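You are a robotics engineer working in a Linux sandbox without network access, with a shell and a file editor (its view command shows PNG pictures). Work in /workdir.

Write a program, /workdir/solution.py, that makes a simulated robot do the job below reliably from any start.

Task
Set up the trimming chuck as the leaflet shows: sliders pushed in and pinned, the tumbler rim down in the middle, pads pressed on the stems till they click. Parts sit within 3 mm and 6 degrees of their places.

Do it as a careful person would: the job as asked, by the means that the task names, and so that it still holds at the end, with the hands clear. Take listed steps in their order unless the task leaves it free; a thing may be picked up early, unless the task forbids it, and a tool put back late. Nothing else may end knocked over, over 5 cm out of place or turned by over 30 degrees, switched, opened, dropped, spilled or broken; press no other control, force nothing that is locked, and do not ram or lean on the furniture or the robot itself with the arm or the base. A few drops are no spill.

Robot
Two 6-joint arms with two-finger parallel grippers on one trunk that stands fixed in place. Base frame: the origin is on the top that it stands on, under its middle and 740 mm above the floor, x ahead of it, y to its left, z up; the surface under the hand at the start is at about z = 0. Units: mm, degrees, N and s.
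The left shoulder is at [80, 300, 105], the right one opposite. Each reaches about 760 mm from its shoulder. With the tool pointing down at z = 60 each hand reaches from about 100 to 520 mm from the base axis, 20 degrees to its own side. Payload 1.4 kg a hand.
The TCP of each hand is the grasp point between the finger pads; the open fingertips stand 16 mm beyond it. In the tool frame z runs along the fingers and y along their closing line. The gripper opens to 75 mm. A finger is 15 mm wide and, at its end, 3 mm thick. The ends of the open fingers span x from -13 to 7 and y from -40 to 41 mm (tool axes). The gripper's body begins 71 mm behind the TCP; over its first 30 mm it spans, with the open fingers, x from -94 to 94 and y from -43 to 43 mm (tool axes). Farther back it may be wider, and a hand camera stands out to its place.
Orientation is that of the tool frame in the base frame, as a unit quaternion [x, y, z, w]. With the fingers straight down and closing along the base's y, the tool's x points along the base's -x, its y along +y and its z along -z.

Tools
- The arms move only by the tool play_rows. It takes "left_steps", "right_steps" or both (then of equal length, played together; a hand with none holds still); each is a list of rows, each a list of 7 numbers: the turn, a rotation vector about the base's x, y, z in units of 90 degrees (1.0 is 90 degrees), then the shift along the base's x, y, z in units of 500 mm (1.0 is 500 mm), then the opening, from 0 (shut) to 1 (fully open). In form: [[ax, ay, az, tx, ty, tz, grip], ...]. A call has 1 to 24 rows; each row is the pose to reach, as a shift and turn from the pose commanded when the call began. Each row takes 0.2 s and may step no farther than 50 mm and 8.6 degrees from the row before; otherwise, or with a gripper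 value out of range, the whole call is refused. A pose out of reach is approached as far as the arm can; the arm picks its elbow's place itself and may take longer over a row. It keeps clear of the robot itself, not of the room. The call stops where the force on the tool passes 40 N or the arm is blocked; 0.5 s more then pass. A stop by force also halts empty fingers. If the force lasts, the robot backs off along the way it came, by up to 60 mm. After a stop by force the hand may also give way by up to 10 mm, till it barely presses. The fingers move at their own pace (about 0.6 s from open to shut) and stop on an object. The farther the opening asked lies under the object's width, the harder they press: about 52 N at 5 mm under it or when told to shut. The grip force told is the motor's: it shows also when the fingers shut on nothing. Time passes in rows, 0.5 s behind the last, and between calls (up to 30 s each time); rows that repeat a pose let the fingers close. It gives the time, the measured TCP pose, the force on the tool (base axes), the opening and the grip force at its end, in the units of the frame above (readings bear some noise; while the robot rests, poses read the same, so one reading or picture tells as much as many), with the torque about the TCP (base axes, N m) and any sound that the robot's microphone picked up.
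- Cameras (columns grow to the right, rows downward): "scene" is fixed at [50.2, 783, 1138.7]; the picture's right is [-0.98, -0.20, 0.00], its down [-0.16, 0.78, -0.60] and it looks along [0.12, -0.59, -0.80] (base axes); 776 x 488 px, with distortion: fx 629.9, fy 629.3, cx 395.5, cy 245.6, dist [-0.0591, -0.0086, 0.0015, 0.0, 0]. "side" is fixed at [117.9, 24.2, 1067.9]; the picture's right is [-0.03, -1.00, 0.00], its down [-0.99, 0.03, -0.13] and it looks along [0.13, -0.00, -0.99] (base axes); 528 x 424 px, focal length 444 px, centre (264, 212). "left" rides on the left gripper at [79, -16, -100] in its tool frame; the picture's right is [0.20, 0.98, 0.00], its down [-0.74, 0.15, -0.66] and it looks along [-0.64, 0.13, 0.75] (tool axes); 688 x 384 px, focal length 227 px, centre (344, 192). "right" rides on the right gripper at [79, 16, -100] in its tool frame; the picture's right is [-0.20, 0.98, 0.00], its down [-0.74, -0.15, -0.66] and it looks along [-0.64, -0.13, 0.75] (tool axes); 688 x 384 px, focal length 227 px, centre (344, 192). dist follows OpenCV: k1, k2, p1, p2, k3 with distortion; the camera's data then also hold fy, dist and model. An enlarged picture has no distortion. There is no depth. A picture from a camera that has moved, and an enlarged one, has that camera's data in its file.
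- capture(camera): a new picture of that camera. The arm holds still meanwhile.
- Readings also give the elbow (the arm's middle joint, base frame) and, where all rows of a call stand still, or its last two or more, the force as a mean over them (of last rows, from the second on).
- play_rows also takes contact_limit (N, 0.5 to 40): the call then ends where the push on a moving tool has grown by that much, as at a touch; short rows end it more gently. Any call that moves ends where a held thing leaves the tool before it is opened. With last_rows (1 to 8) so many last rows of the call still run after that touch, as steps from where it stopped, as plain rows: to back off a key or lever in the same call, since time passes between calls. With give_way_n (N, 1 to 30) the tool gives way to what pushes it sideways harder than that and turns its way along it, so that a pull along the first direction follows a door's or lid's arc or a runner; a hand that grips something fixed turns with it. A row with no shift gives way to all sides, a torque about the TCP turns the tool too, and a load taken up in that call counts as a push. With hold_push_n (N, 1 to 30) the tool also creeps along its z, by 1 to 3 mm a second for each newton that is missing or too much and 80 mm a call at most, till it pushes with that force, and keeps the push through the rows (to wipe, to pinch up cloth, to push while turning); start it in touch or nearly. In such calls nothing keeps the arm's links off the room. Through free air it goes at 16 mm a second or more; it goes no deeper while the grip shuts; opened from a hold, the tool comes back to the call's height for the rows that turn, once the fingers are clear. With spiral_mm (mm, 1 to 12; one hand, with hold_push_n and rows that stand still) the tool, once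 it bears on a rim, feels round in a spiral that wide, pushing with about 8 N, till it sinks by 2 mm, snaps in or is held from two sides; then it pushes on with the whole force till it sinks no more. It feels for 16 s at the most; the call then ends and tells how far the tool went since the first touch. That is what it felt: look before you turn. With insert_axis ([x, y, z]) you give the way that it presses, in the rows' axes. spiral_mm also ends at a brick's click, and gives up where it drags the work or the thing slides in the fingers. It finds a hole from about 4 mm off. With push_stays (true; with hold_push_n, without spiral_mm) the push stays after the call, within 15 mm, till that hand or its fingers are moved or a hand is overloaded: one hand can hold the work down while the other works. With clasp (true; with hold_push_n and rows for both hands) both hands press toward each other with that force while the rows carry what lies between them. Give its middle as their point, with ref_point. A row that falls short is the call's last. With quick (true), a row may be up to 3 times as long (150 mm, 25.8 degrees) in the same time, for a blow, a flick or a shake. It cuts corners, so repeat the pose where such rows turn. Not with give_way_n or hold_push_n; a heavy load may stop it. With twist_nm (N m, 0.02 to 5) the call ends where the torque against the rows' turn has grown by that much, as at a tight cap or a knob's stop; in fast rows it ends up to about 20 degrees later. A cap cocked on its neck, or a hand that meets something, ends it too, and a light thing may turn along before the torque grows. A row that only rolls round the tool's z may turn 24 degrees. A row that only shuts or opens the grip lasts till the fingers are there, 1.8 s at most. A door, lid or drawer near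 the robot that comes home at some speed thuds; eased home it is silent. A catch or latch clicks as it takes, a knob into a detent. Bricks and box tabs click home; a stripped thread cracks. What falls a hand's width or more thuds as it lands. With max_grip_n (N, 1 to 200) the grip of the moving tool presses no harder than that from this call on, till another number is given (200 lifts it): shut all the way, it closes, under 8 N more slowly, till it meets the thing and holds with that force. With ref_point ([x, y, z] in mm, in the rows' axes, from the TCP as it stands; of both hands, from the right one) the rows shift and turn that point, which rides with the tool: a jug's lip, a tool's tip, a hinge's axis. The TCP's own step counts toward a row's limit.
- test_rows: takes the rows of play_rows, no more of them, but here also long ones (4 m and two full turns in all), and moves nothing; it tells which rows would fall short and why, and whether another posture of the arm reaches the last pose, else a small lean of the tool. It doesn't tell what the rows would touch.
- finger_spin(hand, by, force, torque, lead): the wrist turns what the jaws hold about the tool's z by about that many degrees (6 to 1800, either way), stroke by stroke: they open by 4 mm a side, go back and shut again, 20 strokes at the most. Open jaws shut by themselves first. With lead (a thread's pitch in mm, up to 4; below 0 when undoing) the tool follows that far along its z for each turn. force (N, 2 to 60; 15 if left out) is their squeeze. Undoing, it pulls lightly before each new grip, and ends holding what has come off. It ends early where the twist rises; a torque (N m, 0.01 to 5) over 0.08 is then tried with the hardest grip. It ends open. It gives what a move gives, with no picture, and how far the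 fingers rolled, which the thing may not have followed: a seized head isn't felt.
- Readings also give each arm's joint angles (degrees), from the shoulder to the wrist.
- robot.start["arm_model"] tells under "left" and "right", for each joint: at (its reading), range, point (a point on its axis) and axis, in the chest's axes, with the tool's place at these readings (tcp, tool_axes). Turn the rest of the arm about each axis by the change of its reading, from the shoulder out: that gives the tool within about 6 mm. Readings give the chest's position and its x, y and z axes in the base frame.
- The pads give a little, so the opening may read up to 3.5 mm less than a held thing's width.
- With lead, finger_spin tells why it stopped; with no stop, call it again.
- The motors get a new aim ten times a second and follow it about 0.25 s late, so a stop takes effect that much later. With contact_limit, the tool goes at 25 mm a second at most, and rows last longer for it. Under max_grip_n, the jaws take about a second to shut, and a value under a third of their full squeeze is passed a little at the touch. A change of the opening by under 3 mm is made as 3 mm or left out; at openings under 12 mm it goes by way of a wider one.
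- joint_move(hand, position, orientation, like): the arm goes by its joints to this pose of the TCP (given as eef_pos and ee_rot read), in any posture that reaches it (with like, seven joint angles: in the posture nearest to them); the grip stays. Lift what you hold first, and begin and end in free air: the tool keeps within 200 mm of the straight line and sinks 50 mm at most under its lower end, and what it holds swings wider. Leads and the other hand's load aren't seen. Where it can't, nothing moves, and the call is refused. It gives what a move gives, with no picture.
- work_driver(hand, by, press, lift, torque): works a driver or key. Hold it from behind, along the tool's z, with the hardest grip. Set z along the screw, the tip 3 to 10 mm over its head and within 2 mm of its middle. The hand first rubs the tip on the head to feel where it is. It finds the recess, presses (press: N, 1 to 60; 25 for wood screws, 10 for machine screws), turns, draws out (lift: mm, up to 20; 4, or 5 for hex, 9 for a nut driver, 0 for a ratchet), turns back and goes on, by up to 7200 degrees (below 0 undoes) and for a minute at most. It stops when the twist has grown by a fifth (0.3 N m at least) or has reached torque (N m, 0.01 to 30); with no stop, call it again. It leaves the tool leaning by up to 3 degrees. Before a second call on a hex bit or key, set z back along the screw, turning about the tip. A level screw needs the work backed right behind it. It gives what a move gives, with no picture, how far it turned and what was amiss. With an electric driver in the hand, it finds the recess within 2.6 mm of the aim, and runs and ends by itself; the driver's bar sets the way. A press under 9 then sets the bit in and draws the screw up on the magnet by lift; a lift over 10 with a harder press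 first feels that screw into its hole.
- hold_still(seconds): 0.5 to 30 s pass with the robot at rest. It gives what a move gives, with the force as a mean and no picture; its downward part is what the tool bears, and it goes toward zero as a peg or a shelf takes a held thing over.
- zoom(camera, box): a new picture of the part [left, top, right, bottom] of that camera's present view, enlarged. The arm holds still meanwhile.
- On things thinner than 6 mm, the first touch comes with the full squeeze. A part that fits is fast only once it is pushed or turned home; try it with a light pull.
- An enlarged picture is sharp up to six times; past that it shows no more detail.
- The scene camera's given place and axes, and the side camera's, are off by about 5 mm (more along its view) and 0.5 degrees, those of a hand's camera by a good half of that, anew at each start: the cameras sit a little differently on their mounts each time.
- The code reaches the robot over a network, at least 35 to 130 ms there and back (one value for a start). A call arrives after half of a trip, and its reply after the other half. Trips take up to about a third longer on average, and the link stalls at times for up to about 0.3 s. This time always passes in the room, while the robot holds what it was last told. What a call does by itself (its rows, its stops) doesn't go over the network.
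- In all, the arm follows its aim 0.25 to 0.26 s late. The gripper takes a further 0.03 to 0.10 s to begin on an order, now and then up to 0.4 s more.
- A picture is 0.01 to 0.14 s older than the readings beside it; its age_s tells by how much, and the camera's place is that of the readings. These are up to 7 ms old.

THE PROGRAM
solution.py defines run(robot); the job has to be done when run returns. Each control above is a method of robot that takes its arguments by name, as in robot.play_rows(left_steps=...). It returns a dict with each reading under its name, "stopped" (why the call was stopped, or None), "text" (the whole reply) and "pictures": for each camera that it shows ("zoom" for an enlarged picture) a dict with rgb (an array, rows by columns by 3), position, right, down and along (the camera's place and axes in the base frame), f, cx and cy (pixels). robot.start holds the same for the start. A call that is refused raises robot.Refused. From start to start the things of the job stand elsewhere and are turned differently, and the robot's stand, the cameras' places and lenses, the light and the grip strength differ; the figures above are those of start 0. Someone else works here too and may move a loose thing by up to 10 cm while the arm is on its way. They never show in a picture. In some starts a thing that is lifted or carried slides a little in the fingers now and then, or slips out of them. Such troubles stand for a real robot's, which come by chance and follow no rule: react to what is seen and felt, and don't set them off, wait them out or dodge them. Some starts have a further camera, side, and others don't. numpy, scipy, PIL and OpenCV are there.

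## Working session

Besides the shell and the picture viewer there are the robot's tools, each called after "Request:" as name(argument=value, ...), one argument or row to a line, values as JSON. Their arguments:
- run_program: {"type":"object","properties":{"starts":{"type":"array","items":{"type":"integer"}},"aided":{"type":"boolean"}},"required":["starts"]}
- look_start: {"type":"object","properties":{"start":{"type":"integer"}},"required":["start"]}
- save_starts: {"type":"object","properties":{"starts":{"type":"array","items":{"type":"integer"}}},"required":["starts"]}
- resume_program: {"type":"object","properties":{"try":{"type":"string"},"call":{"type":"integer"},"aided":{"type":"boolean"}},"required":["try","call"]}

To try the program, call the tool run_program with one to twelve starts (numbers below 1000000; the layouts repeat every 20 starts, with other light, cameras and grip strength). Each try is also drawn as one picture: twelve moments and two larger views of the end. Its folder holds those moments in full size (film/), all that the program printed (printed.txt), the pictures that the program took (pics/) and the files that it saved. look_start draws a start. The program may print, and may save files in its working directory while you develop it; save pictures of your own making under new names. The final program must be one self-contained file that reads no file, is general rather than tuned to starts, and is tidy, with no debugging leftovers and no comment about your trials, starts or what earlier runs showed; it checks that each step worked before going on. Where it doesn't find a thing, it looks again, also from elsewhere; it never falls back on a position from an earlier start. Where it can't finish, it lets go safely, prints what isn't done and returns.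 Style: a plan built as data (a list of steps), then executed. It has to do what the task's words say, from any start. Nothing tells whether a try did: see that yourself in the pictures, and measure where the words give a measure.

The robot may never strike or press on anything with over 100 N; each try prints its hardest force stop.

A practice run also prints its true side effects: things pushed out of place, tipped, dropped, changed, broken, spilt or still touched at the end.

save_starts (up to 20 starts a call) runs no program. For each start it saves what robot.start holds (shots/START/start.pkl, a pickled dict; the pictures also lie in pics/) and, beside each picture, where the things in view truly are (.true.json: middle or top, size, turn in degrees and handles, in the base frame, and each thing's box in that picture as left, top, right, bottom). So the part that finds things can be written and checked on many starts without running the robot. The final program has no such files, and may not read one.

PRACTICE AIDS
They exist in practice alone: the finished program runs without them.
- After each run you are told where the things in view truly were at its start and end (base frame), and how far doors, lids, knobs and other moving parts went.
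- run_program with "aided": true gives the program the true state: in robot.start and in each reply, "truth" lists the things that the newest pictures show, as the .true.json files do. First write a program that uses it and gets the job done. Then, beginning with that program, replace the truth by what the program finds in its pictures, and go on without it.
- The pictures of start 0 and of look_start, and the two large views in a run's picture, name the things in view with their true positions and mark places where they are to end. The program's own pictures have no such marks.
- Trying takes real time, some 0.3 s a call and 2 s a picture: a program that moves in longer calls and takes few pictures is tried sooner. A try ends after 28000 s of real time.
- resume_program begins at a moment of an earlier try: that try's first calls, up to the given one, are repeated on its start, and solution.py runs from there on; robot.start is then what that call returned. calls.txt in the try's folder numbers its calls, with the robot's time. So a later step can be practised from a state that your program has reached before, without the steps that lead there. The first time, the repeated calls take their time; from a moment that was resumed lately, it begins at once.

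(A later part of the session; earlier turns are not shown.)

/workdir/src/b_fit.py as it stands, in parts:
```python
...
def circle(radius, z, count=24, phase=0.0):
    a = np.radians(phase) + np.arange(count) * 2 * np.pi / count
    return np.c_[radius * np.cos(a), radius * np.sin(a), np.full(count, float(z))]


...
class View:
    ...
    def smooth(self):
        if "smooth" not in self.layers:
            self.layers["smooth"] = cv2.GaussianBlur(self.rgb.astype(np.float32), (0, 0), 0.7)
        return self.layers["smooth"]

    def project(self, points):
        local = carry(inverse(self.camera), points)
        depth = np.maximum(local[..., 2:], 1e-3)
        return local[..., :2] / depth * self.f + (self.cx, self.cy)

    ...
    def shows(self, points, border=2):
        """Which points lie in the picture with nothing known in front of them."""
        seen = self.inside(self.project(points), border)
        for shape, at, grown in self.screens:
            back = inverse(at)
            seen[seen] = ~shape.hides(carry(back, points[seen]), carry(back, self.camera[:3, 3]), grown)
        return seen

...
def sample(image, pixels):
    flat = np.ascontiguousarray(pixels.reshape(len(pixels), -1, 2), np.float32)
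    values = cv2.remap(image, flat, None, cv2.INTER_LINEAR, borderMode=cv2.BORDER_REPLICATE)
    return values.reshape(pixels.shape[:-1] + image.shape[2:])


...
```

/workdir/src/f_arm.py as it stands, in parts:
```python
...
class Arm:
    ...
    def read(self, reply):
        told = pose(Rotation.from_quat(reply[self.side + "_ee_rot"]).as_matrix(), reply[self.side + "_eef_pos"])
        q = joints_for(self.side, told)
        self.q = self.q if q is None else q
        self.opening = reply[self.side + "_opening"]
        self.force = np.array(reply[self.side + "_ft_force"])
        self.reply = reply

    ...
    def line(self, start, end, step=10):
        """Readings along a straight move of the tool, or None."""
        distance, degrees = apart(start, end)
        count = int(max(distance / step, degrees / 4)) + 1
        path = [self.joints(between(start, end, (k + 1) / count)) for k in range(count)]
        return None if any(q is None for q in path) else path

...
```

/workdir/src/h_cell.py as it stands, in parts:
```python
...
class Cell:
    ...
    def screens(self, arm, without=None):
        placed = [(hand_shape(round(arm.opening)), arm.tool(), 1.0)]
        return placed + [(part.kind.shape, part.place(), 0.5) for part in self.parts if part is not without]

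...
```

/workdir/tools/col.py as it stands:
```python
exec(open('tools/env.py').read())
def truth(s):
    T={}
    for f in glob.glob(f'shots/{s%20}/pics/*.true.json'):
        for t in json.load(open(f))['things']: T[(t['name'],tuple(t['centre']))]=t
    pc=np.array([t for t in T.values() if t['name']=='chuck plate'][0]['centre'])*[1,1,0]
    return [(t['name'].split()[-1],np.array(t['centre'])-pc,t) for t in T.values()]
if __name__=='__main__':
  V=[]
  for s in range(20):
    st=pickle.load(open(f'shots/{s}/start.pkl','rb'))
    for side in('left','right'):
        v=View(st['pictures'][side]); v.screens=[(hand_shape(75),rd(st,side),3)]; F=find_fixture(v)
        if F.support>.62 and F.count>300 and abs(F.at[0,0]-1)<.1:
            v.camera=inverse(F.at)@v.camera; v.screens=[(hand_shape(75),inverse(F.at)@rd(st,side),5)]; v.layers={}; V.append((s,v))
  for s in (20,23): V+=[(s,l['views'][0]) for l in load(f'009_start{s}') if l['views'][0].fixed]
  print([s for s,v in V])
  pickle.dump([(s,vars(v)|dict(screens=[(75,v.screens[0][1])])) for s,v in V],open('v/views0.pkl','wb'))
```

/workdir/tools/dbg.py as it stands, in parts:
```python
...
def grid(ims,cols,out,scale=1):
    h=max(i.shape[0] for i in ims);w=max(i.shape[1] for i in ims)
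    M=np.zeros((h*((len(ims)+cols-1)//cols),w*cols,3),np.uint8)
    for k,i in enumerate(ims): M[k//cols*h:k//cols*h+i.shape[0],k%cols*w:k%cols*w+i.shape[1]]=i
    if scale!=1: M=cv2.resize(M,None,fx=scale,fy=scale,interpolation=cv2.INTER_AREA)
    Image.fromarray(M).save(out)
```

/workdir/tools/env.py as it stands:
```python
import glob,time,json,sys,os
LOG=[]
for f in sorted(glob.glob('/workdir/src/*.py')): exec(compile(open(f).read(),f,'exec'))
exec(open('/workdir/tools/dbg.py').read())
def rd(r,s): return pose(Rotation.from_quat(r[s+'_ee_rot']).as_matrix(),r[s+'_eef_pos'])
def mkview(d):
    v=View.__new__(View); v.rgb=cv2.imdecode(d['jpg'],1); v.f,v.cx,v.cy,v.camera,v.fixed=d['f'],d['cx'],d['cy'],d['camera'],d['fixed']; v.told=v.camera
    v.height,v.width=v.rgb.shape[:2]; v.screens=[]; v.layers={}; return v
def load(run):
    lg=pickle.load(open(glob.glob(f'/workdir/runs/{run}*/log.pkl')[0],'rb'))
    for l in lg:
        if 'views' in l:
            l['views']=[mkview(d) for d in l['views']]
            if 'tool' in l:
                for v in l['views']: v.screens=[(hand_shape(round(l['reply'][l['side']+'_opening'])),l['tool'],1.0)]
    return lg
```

Request:
run_program(
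  starts=[7,9,12,17,19,6],
)

```text
start 7: the program ran to its end; ended at 75 s after 52 calls; force stops 0; side effects: none; picture: runs/010_start7/film.png
truly, at the start (base frame, mm): jaw slider middle [448.0, 225.0, 26.0], turned 0.0 degrees; locking pin middle [445.0, 315.0, 30.0], turned -90.0 degrees; jaw stem middle [445.0, -125.0, 42.0], turned -90.0 degrees; jaw slider middle [360.0, 225.0, 26.0], turned 0.0 degrees; locking pin middle [390.0, 315.0, 30.0], turned -90.0 degrees; jaw stem middle [395.0, -125.0, 42.0], turned -90.0 degrees; jaw slider middle [272.0, 211.0, 26.0], turned 92.0 degrees; locking pin middle [335.0, 315.0, 30.0], turned -90.0 degrees; jaw stem middle [345.0, -125.0, 42.0], turned -90.0 degrees; upturned tumbler middle [130.0, -140.0, 24.0], turned 78.0 degrees; jaw pad middle [473.0, -253.0, 22.0], turned 84.0 degrees; jaw pad middle [407.0, -280.0, 17.0], turned 177.0 degrees; jaw pad middle [285.0, -181.0, 22.0], turned -7.0 degrees; chuck plate middle [355.0, 50.0, 28.0], turned -90.0 degrees; chuck board middle [355.0, 50.0, 14.0], turned -90.0 degrees; chuck leaflet middle [627.0, 61.0, 133.0], turned -85.0 degrees
truly, at the end (base frame, mm): jaw slider middle [448.0, 225.0, 26.0], turned 0.0 degrees; locking pin middle [445.0, 315.0, 30.0], turned -90.0 degrees; jaw stem middle [445.0, -125.0, 42.0], turned -90.0 degrees; jaw slider middle [360.0, 225.0, 26.0], turned 0.0 degrees; locking pin middle [390.0, 315.0, 30.0], turned -90.0 degrees; jaw stem middle [395.0, -125.0, 42.0], turned -90.0 degrees; jaw slider middle [272.0, 211.0, 26.0], turned 92.0 degrees; locking pin middle [335.0, 315.0, 30.0], turned -90.0 degrees; jaw stem middle [345.0, -125.0, 42.0], turned -90.0 degrees; upturned tumbler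 middle [130.0, -140.0, 24.0], turned 78.0 degrees; jaw pad middle [473.0, -253.0, 22.0], turned 84.0 degrees; jaw pad middle [407.0, -280.0, 17.0], turned 177.0 degrees; jaw pad middle [285.0, -181.0, 22.0], turned -7.0 degrees; chuck plate middle [355.0, 50.0, 28.0], turned -90.0 degrees; chuck board middle [355.0, 50.0, 14.0], turned -90.0 degrees; chuck leaflet middle [627.0, 61.0, 133.0], turned -85.0 degrees
[-0.01 -0.51 -0.03  0.09  0.03  0.03] [-0.03 -0.53 -0.03  0.11  0.03  0.04] [ 0.03 -0.65 -0.04  0.12 -0.03  0.07] [ 0.04 -0.66 -0.01  0.1  -0.03  0.06] fingers 0.91 [ 1.66 -1.32  0.08]
fingers 0.91 [-2.77 -3.91  2.24]
leaf 0.60 1407 [178.02   2.12   0.26] 5.6 feet [-292.47  251.18  105.24] [-297.94 -347.97  105.39]
0.85/1 0.83/1 0.90/1 0.87/2 0.79/1 0.82/3 0.91/4 0.83/2 0.71/2 0.66/2 0.68/3 0.67/1 0.74/1 0.82/2 [ 0.03 -0.21  0.38 -0.07 -0.01  0.  ] [ 0.19  0.47 -0.57  0.24 -0.04  0.06] 9.63506096 75.1

start 9: the program ran to its end; ended at 66 s after 47 calls; force stops 0; side effects: none; picture: runs/010_start9/film.png
truly, at the start (base frame, mm): jaw slider middle [447.0, 220.0, 26.0], turned -88.0 degrees; locking pin middle [485.0, 317.0, 21.0], turned 91.0 degrees; jaw stem middle [445.0, -125.0, 42.0], turned -90.0 degrees; jaw slider middle [360.0, 225.0, 26.0], turned 0.0 degrees; locking pin middle [390.0, 315.0, 30.0], turned -90.0 degrees; jaw stem middle [395.0, -125.0, 42.0], turned -90.0 degrees; jaw slider middle [197.0, 209.0, 14.0], turned 90.0 degrees; locking pin middle [335.0, 315.0, 30.0], turned -90.0 degrees; jaw stem middle [345.0, -125.0, 42.0], turned -90.0 degrees; upturned tumbler middle [227.0, -119.0, 55.0], turned 102.0 degrees; jaw pad middle [478.0, -219.0, 22.0], turned 150.0 degrees; jaw pad middle [334.0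, -270.0, 17.0], turned 100.0 degrees; jaw pad middle [230.0, -189.0, 22.0], turned 159.0 degrees; chuck plate middle [355.0, 50.0, 28.0], turned -90.0 degrees; chuck board middle [355.0, 50.0, 14.0], turned -90.0 degrees; chuck leaflet middle [623.0, 76.0, 133.0], turned -92.0 degrees
truly, at the end (base frame, mm): jaw slider middle [447.0, 220.0, 26.0], turned -88.0 degrees; locking pin middle [485.0, 317.0, 21.0], turned 91.0 degrees; jaw stem middle [445.0, -125.0, 42.0], turned -90.0 degrees; jaw slider middle [360.0, 225.0, 26.0], turned 0.0 degrees; locking pin middle [390.0, 315.0, 30.0], turned -90.0 degrees; jaw stem middle [395.0, -125.0, 42.0], turned -90.0 degrees; jaw slider middle [197.0, 209.0, 14.0], turned 90.0 degrees; locking pin middle [335.0, 315.0, 30.0], turned -90.0 degrees; jaw stem middle [345.0, -125.0, 42.0], turned -90.0 degrees; upturned tumbler middle [227.0, -119.0, 55.0], turned 102.0 degrees; jaw pad middle [478.0, -219.0, 22.0], turned 150.0 degrees; jaw pad middle [334.0, -270.0, 17.0], turned 100.0 degrees; jaw pad middle [230.0, -189.0, 22.0], turned 159.0 degrees; chuck plate middle [355.0, 50.0, 28.0], turned -90.0 degrees; chuck leaflet middle [623.0, 76.0, 133.0], turned -92.0 degrees; chuck board middle [355.0, 50.0, 14.0], turned -90.0 degrees
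[-0.06 -0.95  0.12  0.04 -0.08  0.07] [-0.02 -0.86  0.06  0.13 -0.08  0.04] [ 0.12 -1.11  0.29 -0.08 -0.03 -0.01] [ 0.03 -1.09  0.28 -0.1  -0.03 -0.04] fingers 0.97 [ 2.59  2.83 -1.78]
fingers 0.97 [-3.32  0.3   2.56]
leaf 0.69 1668 [174.77  29.33   0.3 ] -1.8 feet [-287.33  245.64  105.41] [-294.82 -350.32  104.46]
0.85/0 0.87/2 0.91/2 0.84/2 0.90/0 0.86/0 0.92/3 0.84/2 0.80/2 0.82/0 0.88/2 0.71/1 0.80/1 0.85/1 [ 0.29 -0.13  0.49 -0.35 -0.04 -0.31] [-0.57  0.41 -0.79  0.37  0.29  0.58] 7.944334939000001 66.1

start 12: the program ran to its end; ended at 66 s after 47 calls; force stops 0; side effects: none; picture: runs/010_start12/film.png
truly, at the start (base frame, mm): jaw slider middle [488.0, 232.0, 26.0], turned -140.0 degrees; locking pin middle [445.0, 315.0, 30.0], turned -90.0 degrees; jaw stem middle [445.0, -125.0, 42.0], turned -90.0 degrees; jaw slider middle [373.0, 265.0, 26.0], turned 147.0 degrees; locking pin middle [390.0, 315.0, 30.0], turned -90.0 degrees; jaw stem middle [395.0, -125.0, 42.0], turned -90.0 degrees; jaw slider middle [192.0, 89.0, 19.0], turned 101.0 degrees; locking pin middle [335.0, 315.0, 30.0], turned -90.0 degrees; jaw stem middle [345.0, -125.0, 42.0], turned -90.0 degrees; upturned tumbler middle [168.0, -154.0, 43.0], turned 149.0 degrees; jaw pad middle [450.0, -205.0, 22.0], turned 90.0 degrees; jaw pad middle [508.0, -217.0, 16.0], turned -36.0 degrees; jaw pad middle [314.0, -205.0, 22.0], turned 90.0 degrees; chuck plate middle [355.0, 50.0, 28.0], turned -90.0 degrees; chuck board middle [355.0, 50.0, 14.0], turned -90.0 degrees; chuck leaflet middle [635.0, 61.0, 133.0], turned -91.0 degrees
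truly, at the end (base frame, mm): jaw slider middle [488.0, 232.0, 26.0], turned -140.0 degrees; locking pin middle [445.0, 315.0, 30.0], turned -90.0 degrees; jaw stem middle [445.0, -125.0, 42.0], turned -90.0 degrees; jaw slider middle [373.0, 265.0, 26.0], turned 147.0 degrees; locking pin middle [390.0, 315.0, 30.0], turned -90.0 degrees; jaw stem middle [395.0, -125.0, 42.0], turned -90.0 degrees; jaw slider middle [192.0, 89.0, 19.0], turned 101.0 degrees; locking pin middle [335.0, 315.0, 30.0], turned -90.0 degrees; jaw stem middle [345.0, -125.0, 42.0], turned -90.0 degrees; upturned tumbler middle [168.0, -154.0, 43.0], turned 149.0 degrees; jaw pad middle [450.0, -205.0, 22.0], turned 90.0 degrees; jaw pad middle [508.0, -217.0, 16.0], turned -36.0 degrees; jaw pad middle [314.0, -205.0, 22.0], turned 90.0 degrees; chuck plate middle [355.0, 50.0, 28.0], turned -90.0 degrees; chuck board middle [355.0, 50.0, 14.0], turned -90.0 degrees; chuck leaflet middle [635.0, 61.0, 133.0], turned -91.0 degrees
[-0.12 -0.8  -0.11  0.12  0.03  0.02] [-0.03 -0.64 -0.07  0.15  0.03 -0.07] [ 0.06 -0.7   0.09  0.05 -0.03 -0.07] [ 0.06 -0.7   0.06  0.07 -0.03 -0.07] fingers 0.97 [ 4.15 -1.56 -1.74]
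fingers 0.97 [ 0.61  1.26 -3.5 ]
leaf 0.65 1388 [185.99  11.47   0.31] -0.5 feet [-296.04  250.    105.03] [-293.01 -349.4   105.16]
0.89/0 0.88/2 0.92/2 0.91/1 0.87/0 0.82/1 0.89/2 0.83/2 0.80/2 0.82/2 0.69/2 0.80/2 0.81/1 0.87/2 [ 0.02  0.39 -0.61  0.28  0.24  0.22] [-0.01  0.55 -0.26  0.18 -0.17 -0.18] 8.294937792999999 66.0

start 17: the program ran to its end; ended at 66 s after 48 calls; force stops 0; side effects: none; picture: runs/010_start17/film.png
truly, at the start (base frame, mm): jaw slider middle [511.0, 134.0, 19.0], turned -90.0 degrees; locking pin middle [500.0, 299.0, 17.0], turned 173.0 degrees; jaw stem middle [445.0, -125.0, 42.0], turned -90.0 degrees; jaw slider middle [349.0, 251.0, 26.0], turned -117.0 degrees; locking pin middle [425.0, 292.0, 29.0], turned -32.0 degrees; jaw stem middle [395.0, -125.0, 42.0], turned -90.0 degrees; jaw slider middle [198.0, 232.0, 21.0], turned -119.0 degrees; locking pin middle [335.0, 315.0, 30.0], turned -90.0 degrees; jaw stem middle [345.0, -125.0, 42.0], turned -90.0 degrees; upturned tumbler middle [182.0, -108.0, 43.0], turned 19.0 degrees; jaw pad middle [464.0, -173.0, 22.0], turned -134.0 degrees; jaw pad middle [479.0, -258.0, 22.0], turned -48.0 degrees; jaw pad middle [263.0, -189.0, 22.0], turned -139.0 degrees; chuck plate middle [355.0, 50.0, 28.0], turned -90.0 degrees; chuck board middle [355.0, 50.0, 14.0], turned -90.0 degrees; chuck leaflet middle [635.0, 50.0, 133.0], turned -90.0 degrees
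truly, at the end (base frame, mm): jaw slider middle [511.0, 134.0, 19.0], turned -90.0 degrees; locking pin middle [500.0, 299.0, 17.0], turned 173.0 degrees; jaw stem middle [445.0, -125.0, 42.0], turned -90.0 degrees; jaw slider middle [349.0, 251.0, 26.0], turned -117.0 degrees; locking pin middle [425.0, 292.0, 29.0], turned -32.0 degrees; jaw stem middle [395.0, -125.0, 42.0], turned -90.0 degrees; jaw slider middle [198.0, 232.0, 21.0], turned -119.0 degrees; locking pin middle [335.0, 315.0, 30.0], turned -90.0 degrees; jaw stem middle [345.0, -125.0, 42.0], turned -90.0 degrees; upturned tumbler middle [182.0, -108.0, 43.0], turned 19.0 degrees; jaw pad middle [464.0, -173.0, 22.0], turned -134.0 degrees; jaw pad middle [479.0, -258.0, 22.0], turned -48.0 degrees; jaw pad middle [263.0, -189.0, 22.0], turned -139.0 degrees; chuck plate middle [355.0, 50.0, 28.0], turned -90.0 degrees; chuck board middle [355.0, 50.0, 14.0], turned -90.0 degrees; chuck leaflet middle [635.0, 50.0, 133.0], turned -90.0 degrees
[-0.03 -0.87 -0.01  0.08  0.03  0.04] [-0.05 -0.87 -0.01  0.08  0.04  0.06] [ 0.07 -1.04  0.08 -0.07  0.09  0.04] [-0.01 -0.97  0.    0.06  0.08 -0.  ] fingers 0.98 [ 2.16  0.55 -5.32]
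fingers 0.98 [ 2.52  0.34 -0.24]
leaf 0.62 1511 [187.27   0.2    0.25] 0.0 feet [-297.04  248.23  104.68] [-303.25 -348.49  104.41]
0.81/0 0.81/2 0.84/1 0.84/1 0.87/0 0.86/3 0.92/3 0.84/2 0.79/3 0.85/1 0.91/2 0.69/1 0.80/1 0.77/2 [-0.04  0.27 -0.5   0.23  0.06  0.14] [-0.07  0.09 -0.2   0.11  0.13  0.08] 7.675525878 66.2

start 19: the program ran to its end; ended at 62 s after 44 calls; force stops 0; side effects: none; picture: runs/010_start19/film.png
truly, at the start (base frame, mm): jaw slider middle [411.0, 125.0, 26.0], turned 59.0 degrees; locking pin middle [433.0, 215.0, 29.0], turned -179.0 degrees; jaw stem middle [395.0, -225.0, 42.0], turned -90.0 degrees; jaw slider middle [330.0, 129.0, 26.0], turned 156.0 degrees; locking pin middle [340.0, 215.0, 30.0], turned -90.0 degrees; jaw stem middle [345.0, -225.0, 42.0], turned -90.0 degrees; jaw slider middle [247.0, 139.0, 26.0], turned 146.0 degrees; locking pin middle [285.0, 215.0, 30.0], turned -90.0 degrees; jaw stem middle [295.0, -225.0, 42.0], turned -90.0 degrees; upturned tumbler middle [137.0, -231.0, 48.0], turned 151.0 degrees; jaw pad middle [440.0, -291.0, 22.0], turned -22.0 degrees; jaw pad middle [431.0, -358.0, 22.0], turned 26.0 degrees; jaw pad middle [267.0, -263.0, 22.0], turned -171.0 degrees; orange t-shirt middle [314.0, 532.0, 32.0], its own corners (two of the hem, then the upper outer ends) [[309.0, 611.0, 1.0], [319.0, 539.0, 1.0], [216.0, 482.0, 1.0], [391.0, 587.0, 1.0]], the middle of its top edge [292.0, 448.0, 5.0], 21% lying open; chuck plate middle [305.0, -50.0, 28.0], turned -90.0 degrees; chuck board middle [305.0, -50.0, 14.0], turned -90.0 degrees
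truly, at the end (base frame, mm): jaw slider middle [411.0, 125.0, 26.0], turned 59.0 degrees; locking pin middle [433.0, 215.0, 29.0], turned -179.0 degrees; jaw stem middle [395.0, -225.0, 42.0], turned -90.0 degrees; jaw slider middle [330.0, 129.0, 26.0], turned 156.0 degrees; locking pin middle [340.0, 215.0, 30.0], turned -90.0 degrees; jaw stem middle [345.0, -225.0, 42.0], turned -90.0 degrees; jaw slider middle [247.0, 139.0, 26.0], turned 146.0 degrees; locking pin middle [285.0, 215.0, 30.0], turned -90.0 degrees; jaw stem middle [295.0, -225.0, 42.0], turned -90.0 degrees; upturned tumbler middle [137.0, -231.0, 48.0], turned 151.0 degrees; jaw pad middle [440.0, -291.0, 22.0], turned -22.0 degrees; jaw pad middle [431.0, -358.0, 22.0], turned 26.0 degrees; jaw pad middle [267.0, -263.0, 22.0], turned -171.0 degrees; chuck plate middle [305.0, -50.0, 28.0], turned -90.0 degrees; chuck board middle [305.0, -50.0, 14.0], turned -90.0 degrees; chuck leaflet middle [589.0, -38.0, 133.0], turned -92.0 degrees
[-0.03 -0.61  0.15  0.13  0.04  0.05] [-0.03 -0.59  0.15  0.11  0.04  0.05] [ 0.03 -0.88 -0.3   0.27 -0.03 -0.04] [ 0.06 -0.88 -0.29  0.27 -0.03 -0.07] fingers 0.97 [ 0.3  -0.22 -1.17]
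fingers 0.98 [-2.46  3.72  3.26]
leaf 0.64 1515 [191.59  16.46   0.27] -2.5 feet [-272.8   347.84  105.22] [-240.15 -250.84  105.43]
none (-190, -190)
0.88/0 0.85/2 0.88/3 0.88/2 0.86/0 0.84/6 0.88/1 0.95/2 0.66/2 0.78/2 0.79/1 0.78/2 0.85/1 [-0.19 -0.05  0.07 -0.4  -0.11  0.02] [ 0.28  0.11 -0.   -0.17 -0.28 -0.52] 8.389547557999999 61.6

start 6: the program ran to its end; ended at 68 s after 48 calls; force stops 0; side effects: none; picture: runs/010_start6/film.png
truly, at the start (base frame, mm): jaw slider middle [454.0, 239.0, 26.0], turned -27.0 degrees; locking pin middle [445.0, 315.0, 30.0], turned -90.0 degrees; jaw stem middle [445.0, -125.0, 42.0], turned -90.0 degrees; jaw slider middle [342.0, 224.0, 26.0], turned 115.0 degrees; locking pin middle [390.0, 315.0, 30.0], turned -90.0 degrees; jaw stem middle [395.0, -125.0, 42.0], turned -90.0 degrees; jaw slider middle [181.0, 213.0, 14.0], turned 177.0 degrees; locking pin middle [335.0, 315.0, 30.0], turned -90.0 degrees; jaw stem middle [345.0, -125.0, 42.0], turned -90.0 degrees; upturned tumbler middle [237.0, -114.0, 55.0], turned 5.0 degrees; jaw pad middle [506.0, -244.0, 17.0], turned -80.0 degrees; jaw pad middle [445.0, -269.0, 17.0], turned 132.0 degrees; jaw pad middle [196.0, -194.0, 17.0], turned 91.0 degrees; chuck plate middle [355.0, 50.0, 28.0], turned -90.0 degrees; chuck board middle [355.0, 50.0, 14.0], turned -90.0 degrees; chuck leaflet middle [618.0, 74.0, 133.0], turned -89.0 degrees
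truly, at the end (base frame, mm): jaw slider middle [454.0, 239.0, 26.0], turned -27.0 degrees; locking pin middle [445.0, 315.0, 30.0], turned -90.0 degrees; jaw stem middle [445.0, -125.0, 42.0], turned -90.0 degrees; jaw slider middle [342.0, 224.0, 26.0], turned 115.0 degrees; locking pin middle [390.0, 315.0, 30.0], turned -90.0 degrees; jaw stem middle [395.0, -125.0, 42.0], turned -90.0 degrees; jaw slider middle [181.0, 213.0, 14.0], turned 177.0 degrees; locking pin middle [335.0, 315.0, 30.0], turned -90.0 degrees; jaw stem middle [345.0, -125.0, 42.0], turned -90.0 degrees; upturned tumbler middle [237.0, -114.0, 55.0], turned 5.0 degrees; jaw pad middle [506.0, -244.0, 17.0], turned -80.0 degrees; jaw pad middle [445.0, -269.0, 17.0], turned 132.0 degrees; jaw pad middle [196.0, -194.0, 17.0], turned 91.0 degrees; chuck plate middle [355.0, 50.0, 28.0], turned -90.0 degrees; chuck leaflet middle [618.0, 74.0, 133.0], turned -89.0 degrees; chuck board middle [355.0, 50.0, 14.0], turned -90.0 degrees
[-0.04 -0.59 -0.15  0.18 -0.08  0.05] [-0.07 -0.59 -0.15  0.18 -0.08 -0.03] [ 0.02 -0.66 -0.43  0.3   0.09 -0.03] [ 0.08 -0.67 -0.4   0.28  0.09  0.02] fingers 0.97 [ 1.65 -0.22 -2.44]
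fingers 0.97 [-0.45  1.2   1.54]
leaf 0.60 1357 [170.41  21.77   0.23] 1.3 feet [-312.43  245.95  104.69] [-305.01 -350.    104.26]
0.82/0 0.83/7 0.89/3 0.83/2 0.82/0 0.82/3 0.87/3 0.82/3 0.68/4 0.86/2 0.85/3 0.68/2 0.75/1 0.81/2 [ 0.13 -0.56  0.87 -0.41 -0.16 -0.21] [-0.47 -0.04  0.44 -0.34  0.48  0.54] 7.761202258000001 68.3
```

```bash
cd /workdir && cat > tools/col2.py <<'E'
exec(open('tools/col.py').read().split("if __name__")[0])
rng=np.random.default_rng(0); ims=[]
for run,s in [('010',7),('010',9),('010',12),('010',17),('010',19),('010',6),('009',20),('009',23)]:
  lg=load(f'{run}_start{s}'); T=truth(s)
  for side in('left','right'):
    im=np.full((420,460,3),255,np.uint8)
    def plot(v,P,col):
        P=P[v.shows(P)]
        if len(P)==0: return
        c=np.log(sample(v.smooth(),v.project(P)[None])[0]+4); u=c[:,0]-c[:,1]; w=c[:,1]-c[:,2]
        for a,b in zip(u,w): cv2.circle(im,(int(60+a*280),int(370-b*170)),1,col,-1)
    for k in np.arange(0,1.4,.2): cv2.line(im,(int(60+k*280),0),(int(60+k*280),420),(220,220,220)); 
    for k in np.arange(0,2.1,.25): cv2.line(im,(0,int(370-k*170)),(460,int(370-k*170)),(220,220,220))
    for l in lg:
        if l['side']!=side: continue
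        v=l['views'][0]; v.screens=[(v.screens[0][0],v.screens[0][1],10)]
        cs=np.array([c for n,c,t in T if n in('slider','pin','pad','tumbler','stem')])
        def bg(P):
            px=v.project(P); d=np.linalg.norm(px[:,None]-v.project(cs),axis=2).min(1); return P[d>55]
        P=np.c_[rng.uniform(-130,130,200),rng.uniform(-300,300,200),np.full(200,12)]; r=np.hypot(P[:,0],P[:,1])
        plot(v,bg(P[(r>150)&(abs(P[:,1]-265)>35)&(abs(P[:,1]+175)>35)]),(90,50,20)); plot(v,bg(P[r<100]+[0,0,16]),(130,130,130))
        P=np.c_[rng.uniform(-230,130,200),rng.uniform(-400,400,200),np.zeros(200)]; plot(v,bg(P[((P[:,0]<-160)&(abs(P[:,1])<180))|((abs(P[:,1])>330)&(P[:,0]>-130))]),(0,170,0))
        plot(v,np.array([(x,265+y,28) for x in(8,62) for y in(-6,0,6)]+[(x,-175+y,26) for x in(15,65) for y in(-6,0,6)]),(0,200,255))
        for n,c,t in T:
            if n in('pin','pad','tumbler'):
                plot(v,c+[0,0,7*(n=='pin' and not t['tilt'])]+rng.uniform(-1,1,(25,3))*dict(pin=3,pad=7,tumbler=13)[n],dict(pin=(255,0,0),pad=(220,200,0),tumbler=(255,0,255))[n])
    cv2.putText(im,f'{s} {side}',(300,20),0,.6,(0,0,0)); ims.append(im)
grid(ims,4,'v/a.png',1)
E
python tools/col2.py
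```

```text
(no output)
```

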